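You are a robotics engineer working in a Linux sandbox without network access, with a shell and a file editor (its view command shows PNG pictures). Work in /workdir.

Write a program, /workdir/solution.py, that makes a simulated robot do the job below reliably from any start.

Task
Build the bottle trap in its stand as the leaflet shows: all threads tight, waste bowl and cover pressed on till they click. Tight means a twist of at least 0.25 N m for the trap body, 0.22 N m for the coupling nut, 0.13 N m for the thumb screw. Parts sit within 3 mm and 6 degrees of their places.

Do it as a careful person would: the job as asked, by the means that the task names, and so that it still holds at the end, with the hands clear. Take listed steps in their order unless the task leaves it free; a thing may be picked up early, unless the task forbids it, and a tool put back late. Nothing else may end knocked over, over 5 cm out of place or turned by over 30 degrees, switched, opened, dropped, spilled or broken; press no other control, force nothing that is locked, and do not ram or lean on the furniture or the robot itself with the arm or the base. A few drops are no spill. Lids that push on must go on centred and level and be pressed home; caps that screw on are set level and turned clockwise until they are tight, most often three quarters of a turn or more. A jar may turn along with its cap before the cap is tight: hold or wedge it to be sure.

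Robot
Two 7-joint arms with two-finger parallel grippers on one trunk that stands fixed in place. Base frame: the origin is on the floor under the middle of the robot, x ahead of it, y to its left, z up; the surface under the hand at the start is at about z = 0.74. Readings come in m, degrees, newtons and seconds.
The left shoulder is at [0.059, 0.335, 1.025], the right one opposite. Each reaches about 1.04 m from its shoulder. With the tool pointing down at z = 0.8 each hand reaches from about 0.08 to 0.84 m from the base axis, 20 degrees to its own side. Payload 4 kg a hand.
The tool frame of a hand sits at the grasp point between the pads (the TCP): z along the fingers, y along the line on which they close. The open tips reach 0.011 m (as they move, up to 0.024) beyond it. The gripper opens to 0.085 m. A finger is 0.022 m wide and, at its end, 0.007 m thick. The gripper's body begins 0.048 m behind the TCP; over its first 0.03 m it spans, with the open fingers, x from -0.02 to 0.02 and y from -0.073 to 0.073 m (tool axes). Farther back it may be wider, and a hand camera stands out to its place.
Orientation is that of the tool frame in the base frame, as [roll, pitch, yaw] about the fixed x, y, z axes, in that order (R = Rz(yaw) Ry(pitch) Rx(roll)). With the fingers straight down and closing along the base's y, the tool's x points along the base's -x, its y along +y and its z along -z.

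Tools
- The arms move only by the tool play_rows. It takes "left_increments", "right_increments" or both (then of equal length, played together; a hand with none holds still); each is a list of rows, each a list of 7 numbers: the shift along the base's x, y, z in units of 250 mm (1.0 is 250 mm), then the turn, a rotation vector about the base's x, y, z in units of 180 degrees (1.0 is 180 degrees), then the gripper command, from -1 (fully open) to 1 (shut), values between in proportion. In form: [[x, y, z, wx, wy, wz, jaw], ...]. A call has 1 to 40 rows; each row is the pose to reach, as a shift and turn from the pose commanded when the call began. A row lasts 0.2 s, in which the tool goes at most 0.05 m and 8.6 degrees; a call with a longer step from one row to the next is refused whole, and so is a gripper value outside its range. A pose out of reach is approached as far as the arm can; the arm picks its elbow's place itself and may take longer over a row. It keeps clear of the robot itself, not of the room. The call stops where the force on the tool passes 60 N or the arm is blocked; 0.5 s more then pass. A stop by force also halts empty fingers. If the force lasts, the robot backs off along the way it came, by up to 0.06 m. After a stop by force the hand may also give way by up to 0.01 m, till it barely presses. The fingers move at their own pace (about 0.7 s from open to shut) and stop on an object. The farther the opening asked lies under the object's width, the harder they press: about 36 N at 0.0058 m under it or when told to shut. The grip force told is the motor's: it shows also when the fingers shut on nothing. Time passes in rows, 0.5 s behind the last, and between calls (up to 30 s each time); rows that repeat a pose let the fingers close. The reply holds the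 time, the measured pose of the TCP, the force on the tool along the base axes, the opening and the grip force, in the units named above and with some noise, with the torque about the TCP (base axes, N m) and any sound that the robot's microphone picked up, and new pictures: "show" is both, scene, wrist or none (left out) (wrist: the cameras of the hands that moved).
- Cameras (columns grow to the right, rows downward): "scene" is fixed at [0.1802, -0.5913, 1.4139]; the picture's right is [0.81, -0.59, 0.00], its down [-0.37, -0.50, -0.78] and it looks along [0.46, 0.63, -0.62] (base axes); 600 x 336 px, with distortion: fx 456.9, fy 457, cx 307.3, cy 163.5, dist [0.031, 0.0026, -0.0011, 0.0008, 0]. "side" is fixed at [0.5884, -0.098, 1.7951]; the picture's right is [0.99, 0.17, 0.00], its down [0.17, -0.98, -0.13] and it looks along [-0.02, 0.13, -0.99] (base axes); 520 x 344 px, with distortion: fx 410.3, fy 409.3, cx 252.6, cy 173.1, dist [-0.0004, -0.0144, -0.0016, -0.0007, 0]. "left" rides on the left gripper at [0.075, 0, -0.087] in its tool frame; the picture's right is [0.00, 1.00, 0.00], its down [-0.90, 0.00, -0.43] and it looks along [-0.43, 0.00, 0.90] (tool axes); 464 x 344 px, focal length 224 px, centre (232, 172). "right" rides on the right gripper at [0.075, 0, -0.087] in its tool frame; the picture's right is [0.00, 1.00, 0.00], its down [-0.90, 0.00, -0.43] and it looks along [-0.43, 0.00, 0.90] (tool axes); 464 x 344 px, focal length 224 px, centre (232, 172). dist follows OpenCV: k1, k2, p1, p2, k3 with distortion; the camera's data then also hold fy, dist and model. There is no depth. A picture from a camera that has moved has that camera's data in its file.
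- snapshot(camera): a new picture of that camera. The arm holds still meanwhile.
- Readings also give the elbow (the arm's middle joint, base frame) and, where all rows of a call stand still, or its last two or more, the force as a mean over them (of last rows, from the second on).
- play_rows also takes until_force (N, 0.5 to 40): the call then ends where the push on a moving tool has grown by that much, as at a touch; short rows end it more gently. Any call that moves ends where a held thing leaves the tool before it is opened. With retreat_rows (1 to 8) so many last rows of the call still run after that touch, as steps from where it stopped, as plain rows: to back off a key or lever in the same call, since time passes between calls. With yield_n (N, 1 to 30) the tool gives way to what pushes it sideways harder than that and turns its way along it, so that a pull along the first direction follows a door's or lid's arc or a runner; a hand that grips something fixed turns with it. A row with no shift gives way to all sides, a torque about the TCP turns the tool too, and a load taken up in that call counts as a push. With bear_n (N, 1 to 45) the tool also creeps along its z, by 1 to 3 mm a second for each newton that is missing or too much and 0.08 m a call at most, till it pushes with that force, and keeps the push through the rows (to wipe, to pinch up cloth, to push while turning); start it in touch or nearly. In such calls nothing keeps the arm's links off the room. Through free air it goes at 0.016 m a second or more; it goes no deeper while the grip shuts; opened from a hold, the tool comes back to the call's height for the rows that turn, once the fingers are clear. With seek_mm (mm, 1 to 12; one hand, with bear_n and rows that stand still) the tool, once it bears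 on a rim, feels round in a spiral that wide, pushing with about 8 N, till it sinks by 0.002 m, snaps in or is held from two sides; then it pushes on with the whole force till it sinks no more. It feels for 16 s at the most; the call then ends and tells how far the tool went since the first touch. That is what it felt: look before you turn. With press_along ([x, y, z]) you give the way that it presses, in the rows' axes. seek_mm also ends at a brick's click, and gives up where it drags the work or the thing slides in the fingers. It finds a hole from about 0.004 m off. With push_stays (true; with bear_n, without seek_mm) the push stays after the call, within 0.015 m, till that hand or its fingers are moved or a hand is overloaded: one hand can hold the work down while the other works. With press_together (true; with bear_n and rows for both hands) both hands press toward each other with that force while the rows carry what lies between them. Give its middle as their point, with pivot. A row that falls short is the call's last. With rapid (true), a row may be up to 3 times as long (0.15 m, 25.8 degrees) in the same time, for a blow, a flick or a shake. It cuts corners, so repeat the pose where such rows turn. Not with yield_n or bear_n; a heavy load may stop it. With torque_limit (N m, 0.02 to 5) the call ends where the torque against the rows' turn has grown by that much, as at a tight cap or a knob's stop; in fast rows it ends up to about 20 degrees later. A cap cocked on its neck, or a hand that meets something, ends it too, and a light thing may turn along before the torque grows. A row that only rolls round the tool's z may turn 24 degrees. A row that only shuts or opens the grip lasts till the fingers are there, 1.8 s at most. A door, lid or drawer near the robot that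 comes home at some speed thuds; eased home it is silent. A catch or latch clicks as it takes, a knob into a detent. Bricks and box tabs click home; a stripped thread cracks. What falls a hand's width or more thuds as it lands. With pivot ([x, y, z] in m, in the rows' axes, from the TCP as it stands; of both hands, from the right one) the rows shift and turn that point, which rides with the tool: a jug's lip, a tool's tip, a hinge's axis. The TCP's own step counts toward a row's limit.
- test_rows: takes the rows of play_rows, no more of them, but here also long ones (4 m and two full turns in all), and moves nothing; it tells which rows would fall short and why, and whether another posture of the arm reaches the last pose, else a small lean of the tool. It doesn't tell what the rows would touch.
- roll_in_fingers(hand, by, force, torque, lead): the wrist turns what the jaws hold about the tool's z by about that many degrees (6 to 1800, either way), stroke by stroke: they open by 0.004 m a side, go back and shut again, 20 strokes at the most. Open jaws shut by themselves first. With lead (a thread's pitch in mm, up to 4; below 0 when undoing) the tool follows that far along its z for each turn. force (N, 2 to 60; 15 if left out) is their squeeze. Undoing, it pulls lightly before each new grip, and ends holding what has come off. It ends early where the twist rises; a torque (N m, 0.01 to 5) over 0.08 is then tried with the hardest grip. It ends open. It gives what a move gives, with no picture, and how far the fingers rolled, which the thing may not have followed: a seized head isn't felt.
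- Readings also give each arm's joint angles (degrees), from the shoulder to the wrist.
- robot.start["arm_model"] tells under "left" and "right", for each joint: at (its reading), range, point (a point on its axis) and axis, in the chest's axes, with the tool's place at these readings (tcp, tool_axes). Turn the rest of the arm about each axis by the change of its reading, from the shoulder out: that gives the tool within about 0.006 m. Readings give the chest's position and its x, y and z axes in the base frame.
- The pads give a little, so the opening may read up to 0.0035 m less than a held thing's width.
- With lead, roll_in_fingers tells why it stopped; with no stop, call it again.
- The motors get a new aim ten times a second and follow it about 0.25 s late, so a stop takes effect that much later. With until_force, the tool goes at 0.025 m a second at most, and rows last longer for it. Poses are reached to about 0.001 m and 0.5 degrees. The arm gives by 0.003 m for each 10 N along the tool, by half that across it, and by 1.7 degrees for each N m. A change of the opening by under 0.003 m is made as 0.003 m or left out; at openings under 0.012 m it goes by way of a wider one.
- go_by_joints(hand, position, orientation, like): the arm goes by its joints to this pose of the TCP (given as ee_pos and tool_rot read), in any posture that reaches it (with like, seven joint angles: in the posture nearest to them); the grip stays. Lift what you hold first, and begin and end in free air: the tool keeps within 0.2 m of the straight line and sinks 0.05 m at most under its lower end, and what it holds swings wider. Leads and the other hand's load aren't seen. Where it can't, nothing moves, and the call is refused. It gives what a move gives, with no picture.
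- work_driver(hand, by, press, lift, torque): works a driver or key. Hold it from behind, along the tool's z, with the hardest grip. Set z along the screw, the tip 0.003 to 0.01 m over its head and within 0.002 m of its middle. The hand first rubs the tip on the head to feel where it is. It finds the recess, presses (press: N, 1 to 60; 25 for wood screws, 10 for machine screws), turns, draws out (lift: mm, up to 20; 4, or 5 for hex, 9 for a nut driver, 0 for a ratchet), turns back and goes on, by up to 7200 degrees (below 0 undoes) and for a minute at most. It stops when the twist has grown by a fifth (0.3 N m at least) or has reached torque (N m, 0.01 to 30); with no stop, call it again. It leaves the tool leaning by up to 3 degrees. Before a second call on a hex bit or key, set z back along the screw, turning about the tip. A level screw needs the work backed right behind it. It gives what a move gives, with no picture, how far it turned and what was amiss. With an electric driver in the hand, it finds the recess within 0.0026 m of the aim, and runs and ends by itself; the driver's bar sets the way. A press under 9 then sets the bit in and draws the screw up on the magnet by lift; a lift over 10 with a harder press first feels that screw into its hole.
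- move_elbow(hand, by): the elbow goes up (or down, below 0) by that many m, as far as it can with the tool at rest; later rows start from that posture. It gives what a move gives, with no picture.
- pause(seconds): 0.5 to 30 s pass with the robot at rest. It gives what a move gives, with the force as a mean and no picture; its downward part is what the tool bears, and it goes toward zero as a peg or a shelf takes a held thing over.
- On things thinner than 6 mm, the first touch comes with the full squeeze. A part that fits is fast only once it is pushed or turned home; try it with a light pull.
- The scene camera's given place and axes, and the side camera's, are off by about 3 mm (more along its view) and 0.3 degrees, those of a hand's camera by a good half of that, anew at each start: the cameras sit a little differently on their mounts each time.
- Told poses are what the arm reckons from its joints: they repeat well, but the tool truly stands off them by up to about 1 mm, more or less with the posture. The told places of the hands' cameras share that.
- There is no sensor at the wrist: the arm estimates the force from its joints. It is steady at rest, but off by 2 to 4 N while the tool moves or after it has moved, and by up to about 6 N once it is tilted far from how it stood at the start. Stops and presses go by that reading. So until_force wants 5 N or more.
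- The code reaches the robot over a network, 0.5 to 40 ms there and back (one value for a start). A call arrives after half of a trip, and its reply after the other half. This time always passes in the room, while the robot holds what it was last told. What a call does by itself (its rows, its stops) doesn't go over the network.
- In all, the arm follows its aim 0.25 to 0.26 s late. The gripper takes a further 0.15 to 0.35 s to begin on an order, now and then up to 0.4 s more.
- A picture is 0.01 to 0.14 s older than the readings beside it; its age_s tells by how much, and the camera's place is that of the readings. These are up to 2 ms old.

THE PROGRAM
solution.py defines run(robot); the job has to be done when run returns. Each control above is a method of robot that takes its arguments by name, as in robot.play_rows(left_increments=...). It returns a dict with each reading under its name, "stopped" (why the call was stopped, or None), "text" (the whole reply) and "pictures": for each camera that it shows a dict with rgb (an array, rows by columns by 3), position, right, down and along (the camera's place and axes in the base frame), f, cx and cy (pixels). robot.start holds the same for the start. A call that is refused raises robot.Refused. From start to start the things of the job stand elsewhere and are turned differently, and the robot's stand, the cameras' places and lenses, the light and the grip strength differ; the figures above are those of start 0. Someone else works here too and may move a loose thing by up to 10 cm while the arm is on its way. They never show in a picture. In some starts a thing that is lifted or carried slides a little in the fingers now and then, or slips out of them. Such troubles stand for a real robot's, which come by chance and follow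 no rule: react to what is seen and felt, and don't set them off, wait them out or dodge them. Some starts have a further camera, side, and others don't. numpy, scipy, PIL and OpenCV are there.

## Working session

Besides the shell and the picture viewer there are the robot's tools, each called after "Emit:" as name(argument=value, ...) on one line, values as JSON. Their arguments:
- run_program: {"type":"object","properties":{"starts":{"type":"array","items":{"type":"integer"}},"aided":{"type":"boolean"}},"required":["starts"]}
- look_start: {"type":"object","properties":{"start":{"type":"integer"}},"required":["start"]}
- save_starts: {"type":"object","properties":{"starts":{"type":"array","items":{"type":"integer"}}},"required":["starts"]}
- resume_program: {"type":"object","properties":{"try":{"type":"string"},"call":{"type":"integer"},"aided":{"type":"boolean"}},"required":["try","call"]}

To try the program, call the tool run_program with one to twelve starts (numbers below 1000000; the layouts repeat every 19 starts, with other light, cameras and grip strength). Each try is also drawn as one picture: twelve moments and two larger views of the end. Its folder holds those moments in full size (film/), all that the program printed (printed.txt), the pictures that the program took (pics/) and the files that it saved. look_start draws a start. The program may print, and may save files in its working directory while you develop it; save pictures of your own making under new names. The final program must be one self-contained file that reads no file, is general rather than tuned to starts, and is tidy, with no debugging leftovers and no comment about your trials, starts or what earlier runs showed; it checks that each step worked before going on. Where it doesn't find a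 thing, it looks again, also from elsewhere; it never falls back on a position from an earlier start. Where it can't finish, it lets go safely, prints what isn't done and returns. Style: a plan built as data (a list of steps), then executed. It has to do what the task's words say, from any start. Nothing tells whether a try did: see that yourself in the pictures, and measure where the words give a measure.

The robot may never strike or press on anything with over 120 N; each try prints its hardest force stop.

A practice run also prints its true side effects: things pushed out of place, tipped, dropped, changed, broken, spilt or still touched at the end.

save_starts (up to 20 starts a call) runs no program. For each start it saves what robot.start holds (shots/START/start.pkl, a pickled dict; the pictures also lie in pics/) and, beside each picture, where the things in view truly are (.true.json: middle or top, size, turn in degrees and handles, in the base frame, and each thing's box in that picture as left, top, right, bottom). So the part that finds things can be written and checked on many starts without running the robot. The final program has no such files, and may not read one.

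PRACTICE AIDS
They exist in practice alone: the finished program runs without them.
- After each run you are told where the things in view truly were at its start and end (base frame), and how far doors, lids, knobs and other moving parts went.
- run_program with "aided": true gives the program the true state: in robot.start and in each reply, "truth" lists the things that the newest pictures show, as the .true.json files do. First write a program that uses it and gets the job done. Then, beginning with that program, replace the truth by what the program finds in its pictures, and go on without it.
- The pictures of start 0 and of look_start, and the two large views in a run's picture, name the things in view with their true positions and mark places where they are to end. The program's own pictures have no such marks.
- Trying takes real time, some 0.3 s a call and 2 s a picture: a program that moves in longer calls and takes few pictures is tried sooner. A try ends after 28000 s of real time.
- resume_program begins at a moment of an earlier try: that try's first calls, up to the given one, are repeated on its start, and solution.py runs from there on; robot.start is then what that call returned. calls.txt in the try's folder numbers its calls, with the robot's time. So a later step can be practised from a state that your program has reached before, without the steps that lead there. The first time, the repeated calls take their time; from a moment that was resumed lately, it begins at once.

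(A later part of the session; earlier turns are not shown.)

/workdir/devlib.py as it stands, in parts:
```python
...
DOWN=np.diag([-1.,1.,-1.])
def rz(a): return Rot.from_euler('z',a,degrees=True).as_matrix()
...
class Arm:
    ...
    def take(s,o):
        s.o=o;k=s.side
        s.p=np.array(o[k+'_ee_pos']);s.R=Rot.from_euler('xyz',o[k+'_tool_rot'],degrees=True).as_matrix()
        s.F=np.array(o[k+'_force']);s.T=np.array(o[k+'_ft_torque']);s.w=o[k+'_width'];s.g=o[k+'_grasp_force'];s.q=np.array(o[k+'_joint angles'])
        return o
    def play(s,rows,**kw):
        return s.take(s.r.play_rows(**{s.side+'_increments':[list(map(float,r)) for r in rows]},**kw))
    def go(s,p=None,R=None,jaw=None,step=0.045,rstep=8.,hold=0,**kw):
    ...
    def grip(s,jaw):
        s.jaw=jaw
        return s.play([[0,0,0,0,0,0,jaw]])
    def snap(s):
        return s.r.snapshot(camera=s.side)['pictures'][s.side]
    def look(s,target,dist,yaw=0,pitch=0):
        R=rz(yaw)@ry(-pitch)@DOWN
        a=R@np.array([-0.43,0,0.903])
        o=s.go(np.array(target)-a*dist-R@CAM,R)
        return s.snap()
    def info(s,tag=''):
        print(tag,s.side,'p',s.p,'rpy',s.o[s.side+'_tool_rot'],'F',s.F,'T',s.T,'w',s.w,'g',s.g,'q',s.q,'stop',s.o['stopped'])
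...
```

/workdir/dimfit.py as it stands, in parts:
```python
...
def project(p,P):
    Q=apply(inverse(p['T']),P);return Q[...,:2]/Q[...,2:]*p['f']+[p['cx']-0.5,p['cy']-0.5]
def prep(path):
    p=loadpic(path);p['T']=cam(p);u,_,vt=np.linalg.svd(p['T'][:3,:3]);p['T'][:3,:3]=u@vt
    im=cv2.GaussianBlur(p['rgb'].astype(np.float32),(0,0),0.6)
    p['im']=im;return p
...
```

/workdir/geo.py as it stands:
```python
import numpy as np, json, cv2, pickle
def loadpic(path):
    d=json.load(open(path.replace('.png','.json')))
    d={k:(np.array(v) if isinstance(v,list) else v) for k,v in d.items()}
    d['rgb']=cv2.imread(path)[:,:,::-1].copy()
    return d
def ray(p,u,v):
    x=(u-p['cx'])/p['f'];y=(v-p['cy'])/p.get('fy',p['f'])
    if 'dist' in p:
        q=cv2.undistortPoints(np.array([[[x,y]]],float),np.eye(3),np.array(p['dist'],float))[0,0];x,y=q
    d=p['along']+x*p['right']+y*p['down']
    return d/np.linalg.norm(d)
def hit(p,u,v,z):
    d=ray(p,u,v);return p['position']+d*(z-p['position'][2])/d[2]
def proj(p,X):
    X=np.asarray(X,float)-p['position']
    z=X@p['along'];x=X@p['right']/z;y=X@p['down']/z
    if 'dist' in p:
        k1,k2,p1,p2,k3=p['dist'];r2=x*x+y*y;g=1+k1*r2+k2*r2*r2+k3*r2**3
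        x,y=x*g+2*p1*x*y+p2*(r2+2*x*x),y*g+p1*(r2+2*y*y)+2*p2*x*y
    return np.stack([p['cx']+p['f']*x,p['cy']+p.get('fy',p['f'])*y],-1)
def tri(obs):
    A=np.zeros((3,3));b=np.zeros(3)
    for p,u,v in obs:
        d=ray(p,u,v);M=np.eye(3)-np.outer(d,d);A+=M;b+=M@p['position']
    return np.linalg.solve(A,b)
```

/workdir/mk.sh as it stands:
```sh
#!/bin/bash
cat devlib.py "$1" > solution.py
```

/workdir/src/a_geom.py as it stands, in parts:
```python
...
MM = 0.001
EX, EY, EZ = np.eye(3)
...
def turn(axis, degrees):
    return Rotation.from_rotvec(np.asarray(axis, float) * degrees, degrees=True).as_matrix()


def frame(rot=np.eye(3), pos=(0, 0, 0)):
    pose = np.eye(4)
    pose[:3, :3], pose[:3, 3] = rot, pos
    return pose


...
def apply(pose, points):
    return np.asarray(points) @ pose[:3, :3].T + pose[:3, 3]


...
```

View /workdir/v/b.png

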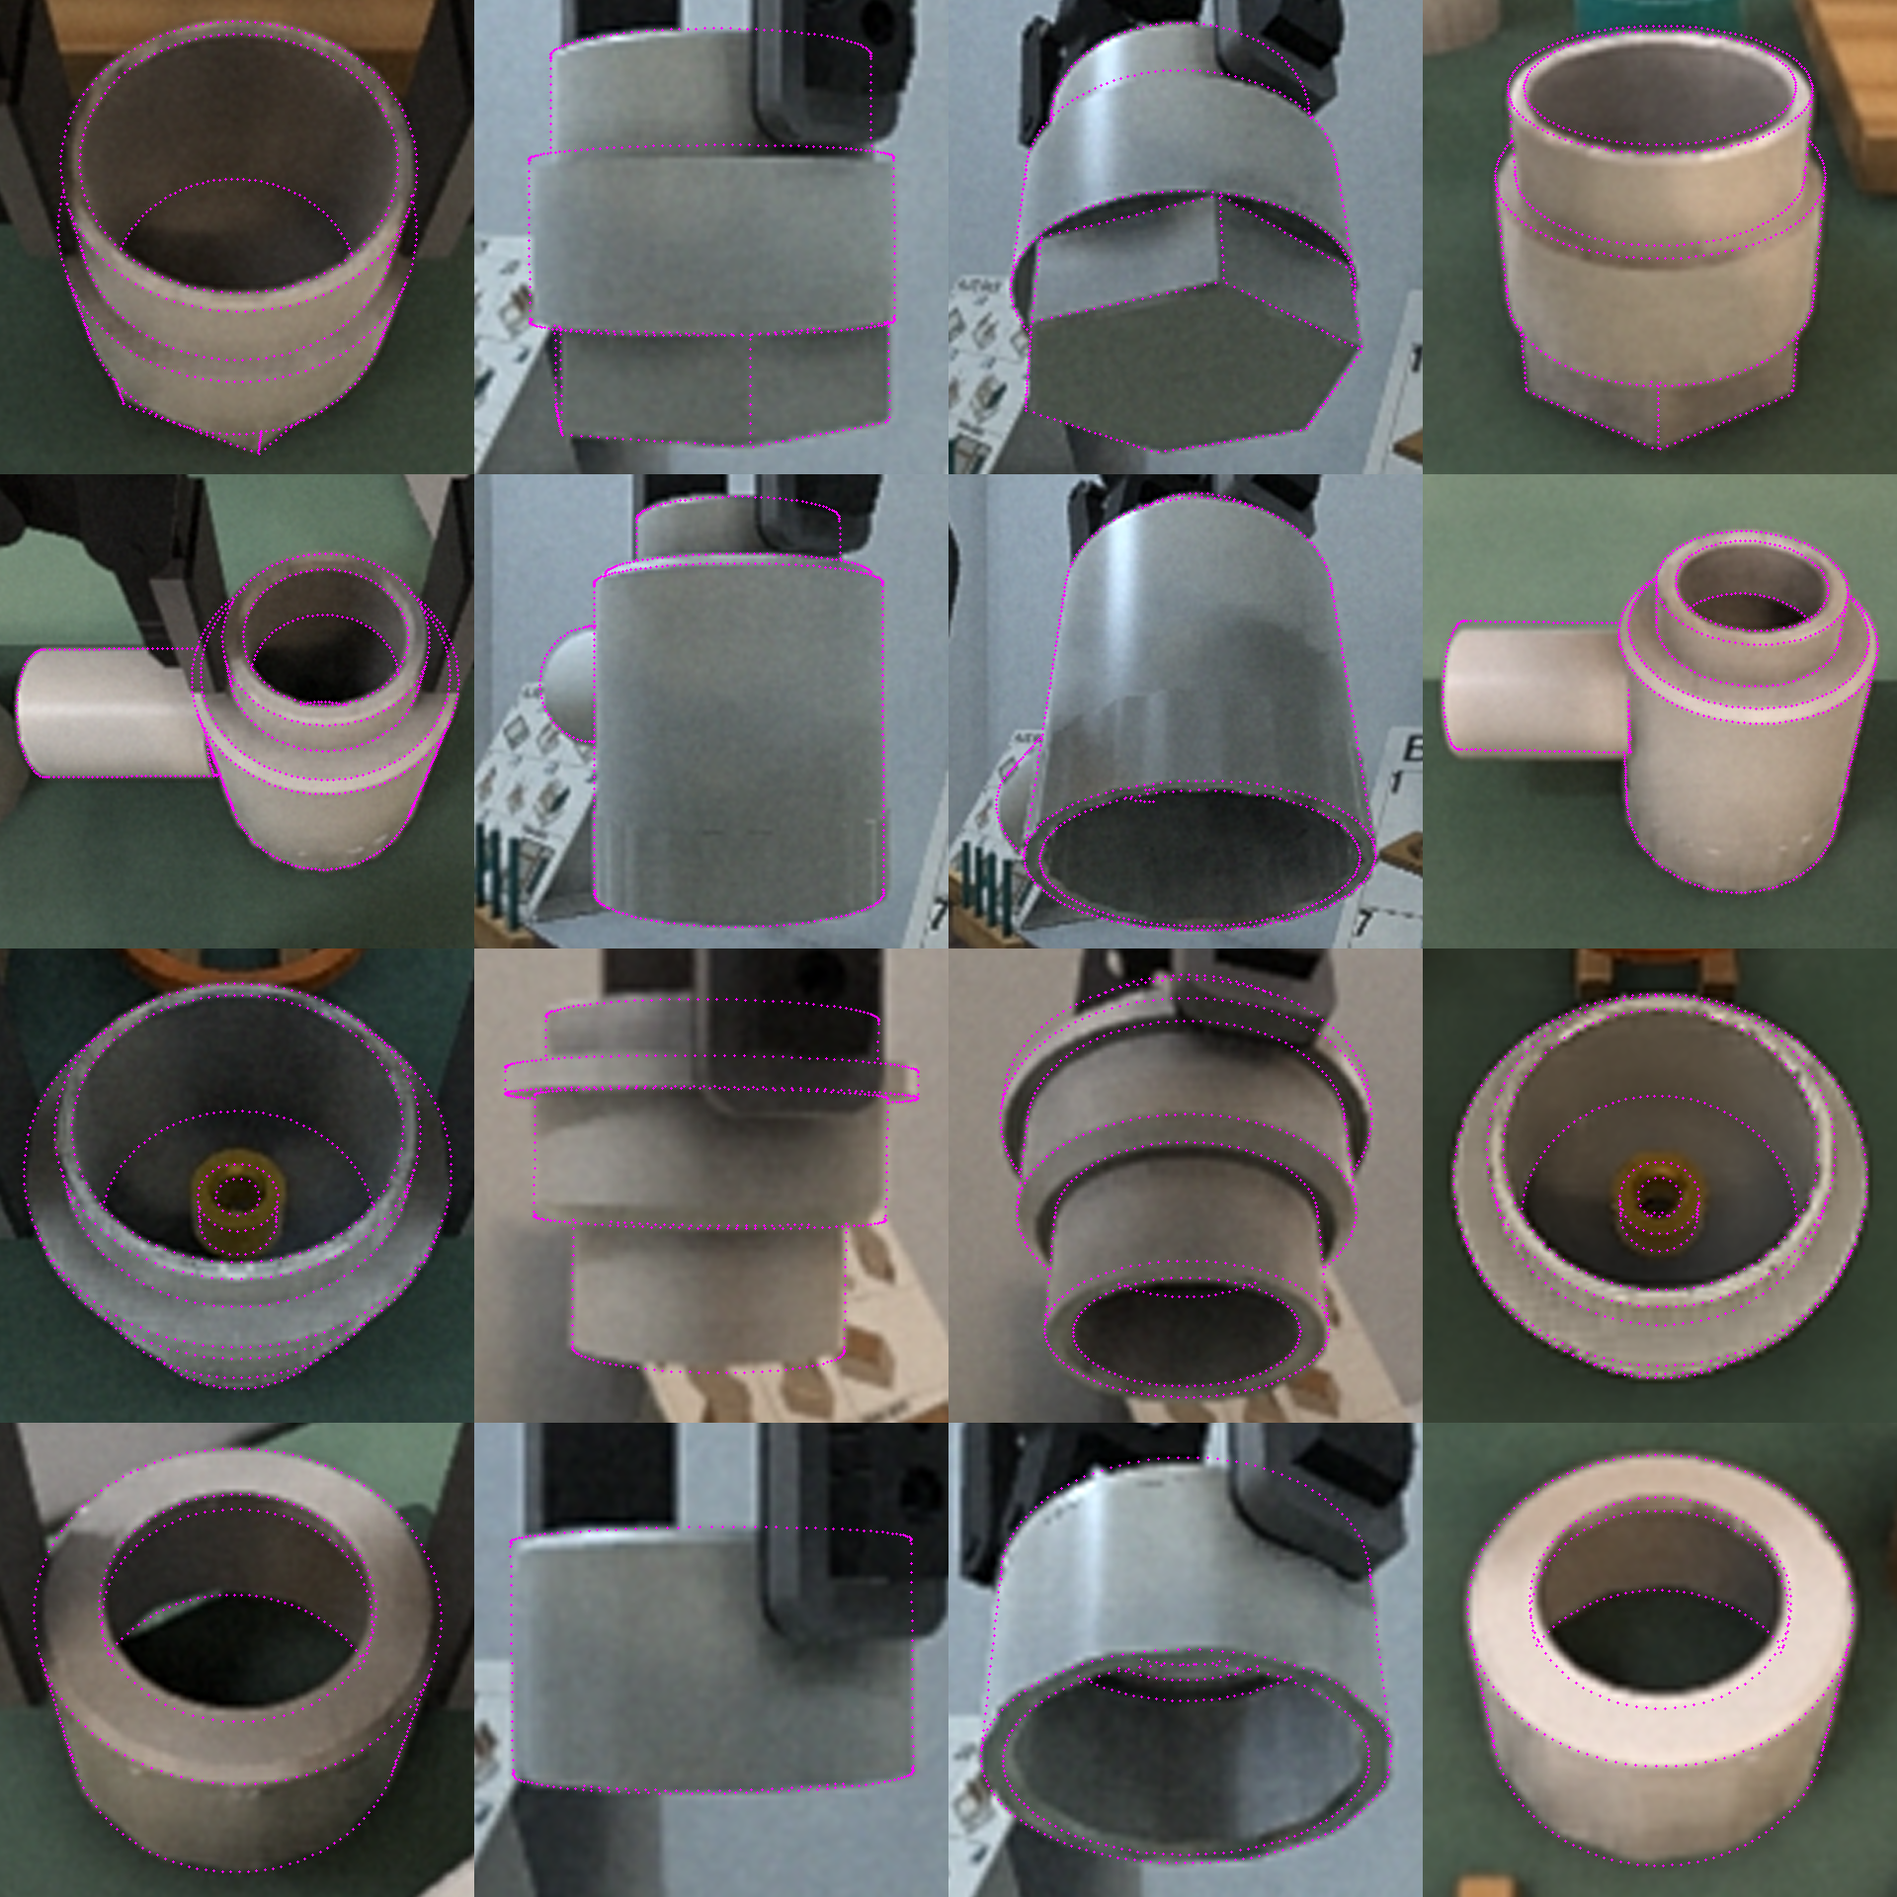

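```bash
cd /workdir; cat > e3.py <<'E'
def run(robot):
    L=Arm(robot,'left');R=Arm(robot,'right')
    np.set_printoptions(suppress=True,precision=2,linewidth=200)
    def pr(t): print(t,np.round((L.p-tgt)*1000,1),np.round(Rot.from_matrix(L.R@DOWN.T).as_rotvec(degrees=True),2),L.F,L.T)
    tgt=np.array([0.55,0.1,1.0])
    L.go(tgt,DOWN);pr('go')
    for i in range(5): L.play([[0,0,0,0,0,0,-1]]);pr('zero')
    for i in range(2): L.play([[0,0,0,0,0,0,-1]]*6);pr('zero6')
    for i in range(2): L.take(robot.pause(seconds=1));pr('pause')
    for i in range(6): L.play([[0.0003/0.25,0,0,0,0,0,-1]]);pr('x+.3')
    for i in range(6): L.play([[-0.0003/0.25,0,0,0,0,0,-1]]);pr('x-.3')
    for i in range(5): L.play([[0,0,-0.002/0.25,0,0,0,-1]]);pr('z-2')
    for i in range(3): L.play([[0,0,-0.001*k/0.25,0,0,0,-1] for k in range(1,11)]);pr('z-10')
    L.play([[0,0,0.04/0.25,0,0,0,-1]]);pr('z+40')
    for i in range(4): L.play([[0,0,0,0,0,8*k/180,-1] for k in range(1,6)]);pr('yaw+40')
    for i in range(4): L.play([[0,0,0,0,0,-8*k/180,-1] for k in range(1,6)]);pr('yaw-40')
    o=robot.test_rows(left_increments=[[0.2,0,0,0,0,0,-1],[1.2,0,0,0,0,0,-1],[0,0,0,0,0,-0.5,-1],[0,0,0,0,0,0.5,-1]]);print(o)
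    o=robot.test_rows(left_increments=[[0.1,0,0,0,0,0,-1],[0,0,0,0,0,0.9,-1],[0,0,0,0,0,1.6,-1]]);print(o)
    o=robot.test_rows(left_increments=[[0,0,0,0,0,-0.25,-1],[0,0,0,0,0,-0.5,-1],[0,0,0,0,0,-0.7,-1]]);print(o)
    L.go([0.58,0.08,1.0],rz(145)@DOWN);L.info()
    R.look(L.p+[0,0,0.05],0.26,55,64);R.info()
    for j in [0,1]: L.grip(j);L.info();R.snap()
    L.go(None,rz(235)@DOWN,jaw=-1);L.info();R.snap()
    L.go(None,rz(55)@DOWN,jaw=-1);L.info();R.snap()
    R.look(L.p+[0,0,0.15],0.3,55,64);R.info()
    L.go(None,rz(145)@DOWN,jaw=-1);L.info();R.snap()
E
./mk.sh e3.py
```

```text
(no output)
```

Emit:
run_program(starts=[1], aided=true)

```text
start 1: the program ran to its end; ended at 65 s after 57 calls; force stops 0; side effects: none; picture: runs/004_start1/film.png
truly, at the start (base frame, m): trap cup middle [0.459, -0.011, 0.785], turned -23.0 degrees; hair sieve middle [0.491, 0.117, 0.78], turned 179.0 degrees; cup seal middle [0.641, 0.131, 0.765], turned -90.0 degrees; dip pipe middle [0.547, 0.255, 0.819], turned 146.0 degrees; pipe washer middle [0.461, 0.221, 0.766], turned -90.0 degrees; slip ring middle [0.461, 0.306, 0.765], turned -90.0 degrees; waste gasket middle [0.551, -0.129, 0.765], turned -90.0 degrees; fibre washer middle [0.641, -0.129, 0.765], turned -90.0 degrees; waste strainer middle [0.487, -0.256, 0.765], turned -54.0 degrees; trap body middle [0.641, 0.241, 0.794], turned 90.0 degrees; coupling nut middle [0.641, 0.339, 0.77], turned 60.0 degrees; waste bowl middle [0.461, -0.129, 0.78], turned -90.0 degrees; thumb screw middle [0.662, -0.206, 0.765], turned 86.0 degrees; waste cover middle [0.632, -0.294, 0.765], turned -53.0 degrees; trap stand middle [0.586, 0.001, 0.773], turned -90.0 degrees; trap parts board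 middle [0.546, 0.001, 0.759], turned -90.0 degrees
truly, at the end (base frame, m): trap cup middle [0.459, -0.011, 0.785], turned -23.0 degrees; hair sieve middle [0.491, 0.117, 0.78], turned 179.0 degrees; cup seal middle [0.641, 0.131, 0.765], turned -90.0 degrees; dip pipe middle [0.547, 0.255, 0.819], turned 146.0 degrees; pipe washer middle [0.461, 0.221, 0.766], turned -90.0 degrees; slip ring middle [0.461, 0.306, 0.765], turned -90.0 degrees; waste gasket middle [0.551, -0.129, 0.765], turned -90.0 degrees; fibre washer middle [0.641, -0.129, 0.765], turned -90.0 degrees; waste strainer middle [0.487, -0.256, 0.765], turned -54.0 degrees; trap body middle [0.641, 0.241, 0.794], turned 90.0 degrees; coupling nut middle [0.641, 0.339, 0.77], turned 60.0 degrees; waste bowl middle [0.461, -0.129, 0.78], turned -90.0 degrees; thumb screw middle [0.662, -0.206, 0.765], turned 86.0 degrees; waste cover middle [0.632, -0.294, 0.765], turned -53.0 degrees; trap stand middle [0.586, 0.001, 0.773], turned -90.0 degrees; trap parts board middle [0.546, 0.001, 0.759], turned -90.0 degrees
, 'foot_top_z': [0.763, 0.767]}, {'name': 'waste strainer', 'centre': [0.487, -0.256, 0.765], 'size': [0.06, 0.06, 0.019], 'yaw': -54.0, 'tilt': 0, 'foot_top_z': [0.756, 0.775]}, {'name': 'trap body', 'centre': [0.641, 0.241, 0.794], 'size': [0.1, 0.06, 0.076], 'yaw': 90.0, 'tilt': 0, 'foot_top_z': [0.756, 0.832]}, {'name': 'coupling nut', 'centre': [0.641, 0.339, 0.77], 'size': [0.051, 0.051, 0.029], 'yaw': 60.0, 'tilt': 0, 'foot_top_z': [0.756, 0.785]}, {'name': 'waste bowl', 'centre': [0.461, -0.129, 0.78], 'size': [0.06, 0.06, 0.048], 'yaw': -90.0, 'tilt': 0, 'foot_top_z': [0.756, 0.804]}, {'name': 'thumb screw', 'centre': [0.662, -0.206, 0.765], 'size': [0.018, 0.018, 0.043], 'yaw':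 86.0, 'tilt': 90, 'foot_top_z': [0.756, 0.774]}, {'name': 'waste cover', 'centre': [0.632, -0.294, 0.765], 'size': [0.058, 0.058, 0.019], 'yaw': -53.0, 'tilt': 0, 'foot_top_z': [0.756, 0.775]}, {'name': 'trap stand', 'centre': [0.586, 0.001, 0.773], 'size': [0.16, 0.14, 0.034], 'yaw': -90.0, 'tilt': 0, 'foot_top_z': [0.756, 0.79]}, {'name': 'trap parts board', 'centre': [0.546, 0.001, 0.759], 'size': [0.72, 0.29, 0.038], 'yaw': -90.0, 'tilt': 0, 'foot_top_z': [0.74, 0.778]}], 'pictures': {}}
 left p [0.58 0.08 1.  ] rpy [-180.0, 0.2, -34.7] F [-0.2 -0.6 -0.4] T [ 0.08 -0.12 -0.19] w 0.0853 g 0.1 q [22.2 39.6 -7.5 58.   4.8 82.9  6.2] stop None
 right p [ 0.49 -0.04  1.08] rpy [-179.7, 63.9, -124.6] F [ 1.3 -1.5 -0.6] T [ 0.09 -0.1   0.02] w 0.0853 g 0.0 q [-46.6  27.  -77.8 125.6  50.9 -11.  164.8] stop None
 left p [0.58 0.08 1.  ] rpy [-180.0, 0.2, -34.9] F [-0.7 -1.  -1.5] T [ 0.16 -0.05 -0.18] w 0.0424 g 0.0 q [22.2 39.7 -7.5 57.8  4.9 83.   6.3] stop None
 left p [0.58 0.08 1.  ] rpy [-180.0, 0.2, -34.9] F [-0.8 -1.  -1.6] T [ 0.17 -0.05 -0.18] w 0.0 g 25.5 q [22.2 39.7 -7.5 57.8  4.9 83.   6.3] stop None
 left p [0.58 0.08 1.  ] rpy [179.9, 0.0, 55.3] F [-0.2  0.2 -1.8] T [-0.02  0.12 -0.14] w 0.0853 g 0.1 q [ 31.4  39.   12.4  58.9  -7.9  82.7 -75.9] stop None
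 left p [0.58 0.08 1.  ] rpy [-179.8, 0.1, -171.9] F [-0.8 -1.7 -1. ] T [ 0.22 -0.08 -0.09] w 0.0853 g 0.0 q [  54.    69.   110.6   60.7  -80.4  117.4 -175.1] stop None
 right p [ 0.47 -0.08  1.18] rpy [-179.8, 63.8, -125.0] F [-0.5 -0.4  0.5] T [-0.18 -0.05 -0.34] w 0.0853 g 0.1 q [ -62.6   42.6 -115.5  116.9   57.6   23.5  158. ] stop None
 left p [0.58 0.08 1.  ] rpy [-179.7, 0.1, -171.4] F [ 0.2 -2.  -0.7] T [ 0.31  0.01 -0.09] w 0.0853 g 0.1 q [  53.9   68.9  110.5   61.   -80.2  117.3 -175.3] stop None
```

```bash
cd /workdir; cut -c1-900 runs/004_start1/printed.txt | sed "s/'truth.*//" | grep -v "^ left\|^ right"; ls runs/004_start1/pics/*.png | xargs -n1 basename | tr '\n' ' '
```

```text
go [0.  0.1 1. ] [0.  0.  0.1] [-0.8 -0.5  0.2] [ 0.08  0.12 -0.08]
zero [0.1 0.3 0.2] [0.  0.  0.1] [-0.8 -0.3  0.4] [ 0.09  0.05 -0.03]
zero [0.1 0.3 0.2] [0.  0.  0.1] [-0.8 -0.2  0.4] [ 0.08  0.05 -0.03]
zero [0.1 0.3 0.3] [0.  0.  0.1] [-0.8 -0.3  0.4] [ 0.09  0.06 -0.03]
zero [0.1 0.2 0.3] [0.  0.  0.1] [-0.9 -0.3  0.4] [ 0.09  0.04 -0.03]
zero [0.1 0.3 0.3] [0.  0.  0.1] [-0.8 -0.3  0.4] [ 0.1   0.05 -0.03]
zero6 [0.  0.2 0.3] [0.  0.  0.1] [-0.9 -0.3  0.4] [ 0.09  0.05 -0.03]
zero6 [0.1 0.3 0.3] [0.  0.  0.1] [-0.8 -0.2  0.3] [ 0.08  0.06 -0.03]
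pause [0.1 0.3 0.3] [0.  0.  0.1] [-0.8 -0.3  0.4] [ 0.09  0.06 -0.03]
pause [0.1 0.3 0.3] [0.  0.  0.1] [-0.8 -0.3  0.3] [ 0.09  0.06 -0.03]
x+.3 [0.1 0.3 0.3] [0.  0.  0.1] [-0.9 -0.3  0.3] [ 0.09  0.05 -0.03]
x+.3 [ 1.  -0.3  0.2] [0.  0.  0.1] [-1.5 -0.3  0.3] [ 0.13 -0.03 -0.05]
x+.3 [ 0.9 -0.4  0. ] [0.  0.  0.1] [-1.6 -0.2  0.5] [ 0.13 -0.04 -0.05]
x+.3 [ 0.9 -0.4  0.1] [0.  0.  0.1] [-1.5 -0.3  0.4] [ 0.13 -0.04 -0.05]
x+.3 [ 0.9 -0.3  0.1] [0.  0.  0.1] [-1.6 -0.2  0.5] [ 0.12 -0.05 -0.05]
x+.3 [2.3 0.  0.1] [0.  0.  0.1] [-1.9 -0.2  0.6] [ 0.15 -0.14  0.  ]
x-.3 [ 2.2 -0.2 -0.1] [0.  0.  0.1] [-1.9 -0.2  0.6] [ 0.15 -0.14  0.  ]
x-.3 [ 1.4  0.3 -0.1] [0.  0.  0.1] [-0.8 -0.2  0.6] [ 0.14 -0.01 -0.02]
x-.3 [ 1.5  0.2 -0.1] [0.  0.  0.1] [-0.8 -0.2  0.6] [ 0.14 -0.01 -0.02]
x-.3 [ 0.6 -0.4  0. ] [0.  0.  0.1] [-0.4  0.2  0.3] [0.07 0.07 0.  ]
x-.3 [ 0.6 -0.3  0. ] [0.  0.  0.1] [-0.4  0.2  0.3] [ 0.06  0.08 -0.01]
x-.3 [-0.2  0.   0.1] [0.  0.  0.1] [-0.4 -0.3  0.1] [ 0.14  0.08 -0.08]
z-2 [ 0.   0.3 -2.1] [0.  0.  0.1] [-0.6  0.3  1.3] [-0.05  0.    0.  ]
z-2 [-0.1  0.  -4.1] [0.  0.  0.1] [-0.5  0.5  1.6] [-0.05  0.06  0.02]
z-2 [-0.1  0.1 -6.3] [0.  0.  0.1] [-0.8  0.6  1.9] [-0.03  0.02  0.03]
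z-2 [-0.2  0.2 -8. ] [0.  0.  0.1] [-2.   0.3  1.7] [ 0.07 -0.12 -0.02]
z-2 [ -0.2   0.2 -10.6] [0.  0.  0.1] [-1.7  0.4  2. ] [ 0.08 -0.04 -0.01]
z-10 [  0.2   0.1 -20.5] [0.  0.  0.1] [-1.2 -1.   1.2] [ 0.27  0.   -0.08]
z-10 [  0.5   0.  -29.9] [0.  0.  0.1] [-1.3 -0.8  1.7] [ 0.08 -0.15  0.02]
z-10 [ -0.1  -0.2 -40.1] [0.  0.  0.1] [-0.4 -0.5  1.7] [0.   0.06 0.12]
z+40 [ 0.1  0.7 -0.4] [-0.1 -0.1  0.1] [ 0.2 -0.1 -1.5] [ 0.12  0.03 -0.16]
yaw+40 [-0.2 -0.4 -0.2] [ 0.1   0.03 40.1 ] [ 0.4  1.  -2.4] [-0.13  0.23 -0.17]
yaw+40 [ 0.2 -0.2 -0.4] [ 0.17  0.14 79.8 ] [ 1.  -0.1  0.6] [ 0.06  0.23 -0.2 ]
yaw+40 [ 0.  -0.6 -0.2] [  0.27  -0.02 120.1 ] [-1.3 -1.1 -0.6] [ 0.23 -0.16 -0.02]
yaw+40 [ 0.  -0.6  0.9] [  0.02   0.14 160.  ] [ 0.3 -0.4 -1.6] [ 0.13  0.05 -0.21]
yaw-40 [ 0.5 -0.2 -0.3] [ -0.12  -0.21 119.6 ] [-0.2 -0.3 -0.4] [ 0.16 -0.04 -0.13]
yaw-40 [ 0.8 -0.2 -0.2] [-0.1  -0.22 79.9 ] [ 0.6  1.4 -1. ] [-0.27  0.09 -0.1 ]
yaw-40 [ 0.8  0.3 -0.4] [-0.03 -0.23 40.  ] [-0.8 -0.6  0. ] [-0.08 -0.2  -0.05]
yaw-40 [ 0.2  0.3 -0.9] [ 0.   0.1 -0.2] [-0.1  0.9 -1.4] [-0.12  0.06 -0.14]
{'stopped': None, 'text': 'left hand would fall short: row 2, 3, 4 (row 2: joint 4 at its end (1 is at the shoulder); short by 0.151 m and 0.0 degrees; another posture of the arm reaches the last pose)', 'left hand would fall short': 'row 2, 3, 4 (row 2: joint 4 at its end (1 is at the shoulder); short by 0.151 m and 0.0 degrees; another posture of the arm reaches the last pose)', 
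{'stopped': None, 'text': 'every row is in reach', 'every row is in reach': '', 
{'stopped': None, 'text': 'left hand would fall short: row 2, 3 (row 2: joint 6, 7 at its end (1 is at the shoulder); short by 0.002 m and 24.0 degrees; another posture of the arm reaches the last pose)', 'left hand would fall short': 'row 2, 3 (row 2: joint 6, 7 at its end (1 is at the shoulder); short by 0.002 m and 24.0 degrees; another posture of the arm reaches the last pose)', 
000_left.png 000_right.png 000_scene.png 000_side.png 054_right.png 056_right.png 059_right.png 061_right.png 064_right.png 066_right.png 068_right.png 
```

```bash
cd /workdir; cat > gv.py <<'E'
from dimfit import *
DOWN=np.diag([-1.,1,-1])
d='runs/004_start1/pics/'
ims=[]
for n,yaw,ax in [('054',145.3,1),('056',145.1,1),('059',145.1,1),('061',235.3,0)]:
    p=prep(d+n+'_right.png');T=frame(turn(EZ,yaw)@DOWN,(0.58,0.08,1.0))
    # rectify onto the tool plane
    S=2.0;a=np.arange(-120,120,1/S);z=np.arange(-220,40,1/S)
    A,Z=np.meshgrid(a,z);P=np.zeros(A.shape+(3,));P[...,ax]=A*MM;P[...,2]=Z*MM
    uv=project(p,apply(T,P)).astype(np.float32)
    im=cv2.remap(p['rgb'][:,:,::-1].copy(),uv[...,0],uv[...,1],cv2.INTER_CUBIC)
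    im=(255*(im/255.)**0.6).astype(np.uint8)
    for k in range(-120,121,20):
        cv2.line(im,(int((k+120)*S),0),(int((k+120)*S),im.shape[0]),(0,255,255) if k else (0,0,255),1);cv2.putText(im,str(k),(int((k+120)*S)+1,10),0,0.35,(0,0,255))
    for k in range(-220,41,20):
        cv2.line(im,(0,int((k+220)*S)),(im.shape[1],int((k+220)*S)),(0,255,255) if k else (0,0,255),1);cv2.putText(im,str(k),(0,int((k+220)*S)-2),0,0.35,(0,0,255))
    ims.append(im)
cv2.imwrite('v/a.png',np.hstack(ims))
E
python3 gv.py
```

```text
(no output)
```

View /workdir/v/a.png

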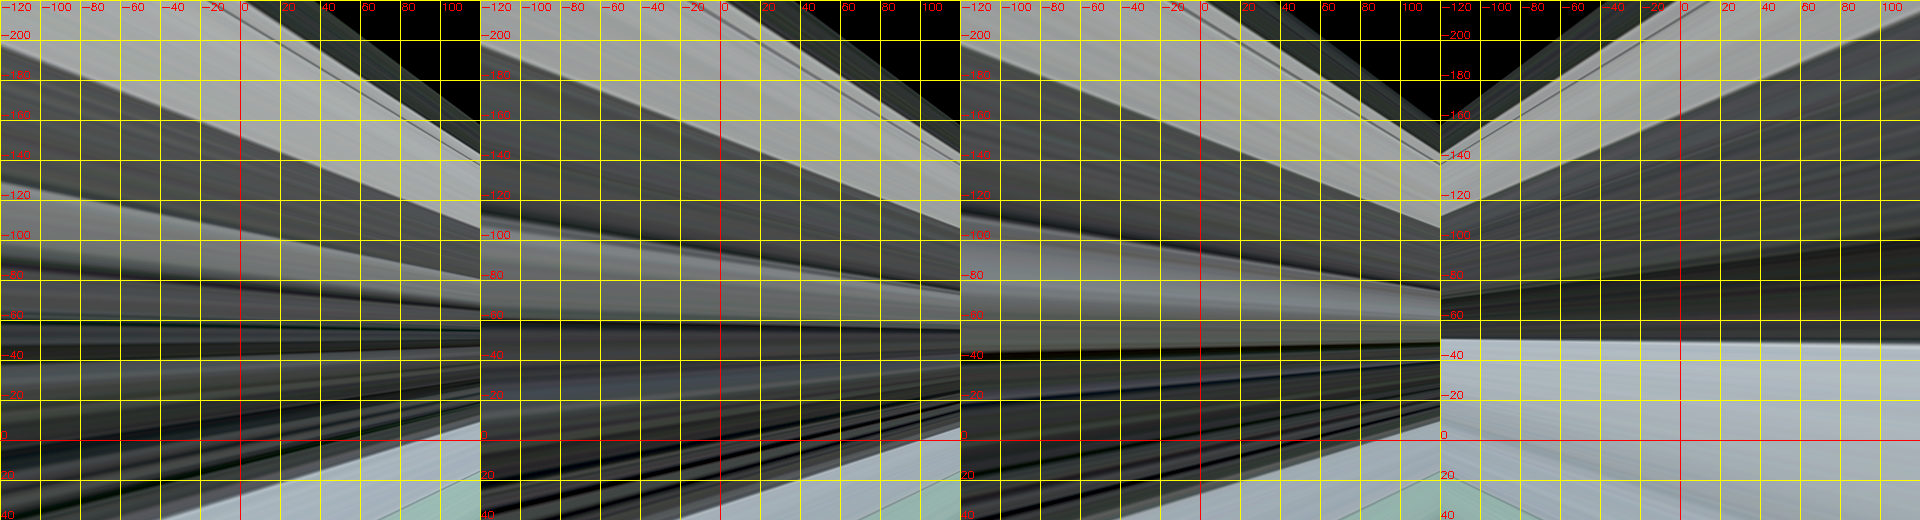

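```bash
cd /workdir; sed -i "s/\[('054',145.3,1),('056',145.1,1),('059',145.1,1),('061',235.3,0)\]/[('054',145.3,0),('059',145.1,0),('061',235.3,1)]/; s/S=2.0/S=2.6/" gv.py; python3 gv.py
```

```text
(no output)
```

View /workdir/v/a.png

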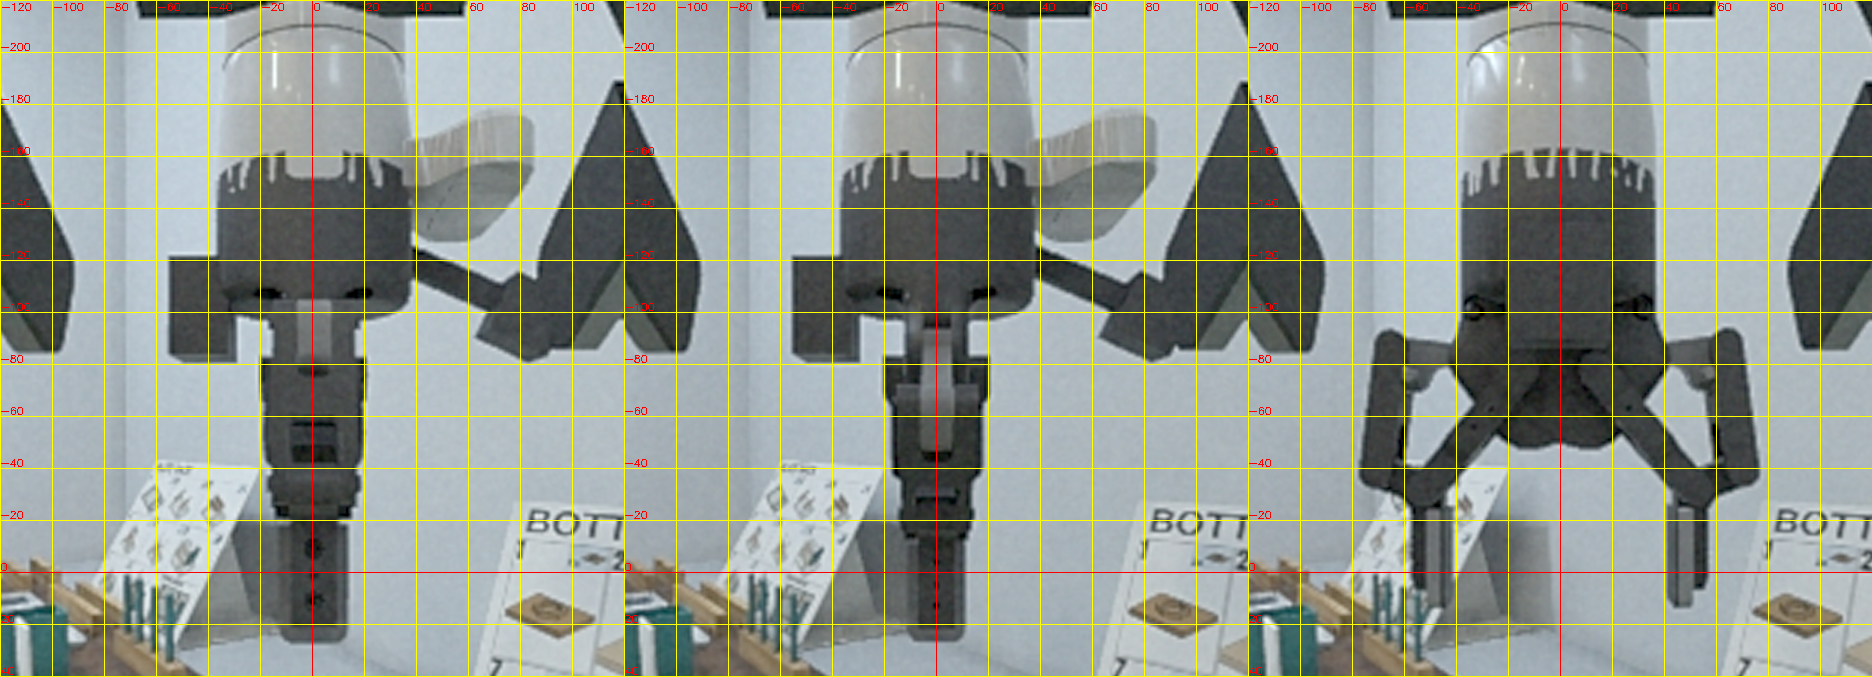

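```bash
cd /workdir; cat > e4.py <<'E'
import pickle
def run(robot):
    L=Arm(robot,'left');R=Arm(robot,'right')
    T={t['name']:t for t in robot.start['truth']}
    b=np.array(T['trap parts board']['centre']);sx,sy=b[0]+0.04,b[1]
    out=[]
    def snap(A,tag):
        p=A.snap();out.append(dict(side=A.side,tag=tag,pic=p,p=A.p,R=A.R,w=A.w))
    def yawto(A,p,y0,y1):
        n=int(np.ceil(abs(y1-y0)/8));d=np.array(p)-A.p;n=max(n,int(np.ceil(np.linalg.norm(d)/0.045)))
        A.play([[*(d*i/n/0.25),0,0,(y1-y0)*i/n/180,A.jaw] for i in range(1,n+1)])
    for A,sg in ((L,1),(R,-1)):
        out.append(dict(side=A.side,tag='start',pic=robot.start['pictures'][A.side],p=A.p,R=A.R,w=A.w))
    R.go([0.42,-0.38,1.1],DOWN)
    for A,sg in ((L,1),(R,-1)):
        q=A.q[6]
        if q<0: yawto(A,A.p,0,-sg*180);yawto(A,A.p,0,-sg*180)
        A.go([sx-0.06,sy+sg*0.22,1.02],rz(sg*20)@DOWN);snap(A,'survey');A.info()
        c=[sx-0.05,sy+sg*0.12,0.95]
        y=20
        for y1 in (0,90,180,270):
            yawto(A,c,sg*y,sg*y1);y=y1;snap(A,'cal');A.info()
            A.jaw={0:-0.5,90:0,180:-1,270:-1}[y1]
        yawto(A,[sx+0.03,sy+sg*0.27,1.0],sg*y,sg*200);snap(A,'survey');A.info()
        yawto(A,[0.42,sg*0.38,1.1],sg*200,sg*30)
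    pickle.dump(dict(views=out,truth=T),open('views.pkl','wb'))
E
./mk.sh e4.py
```

```text
(no output)
```

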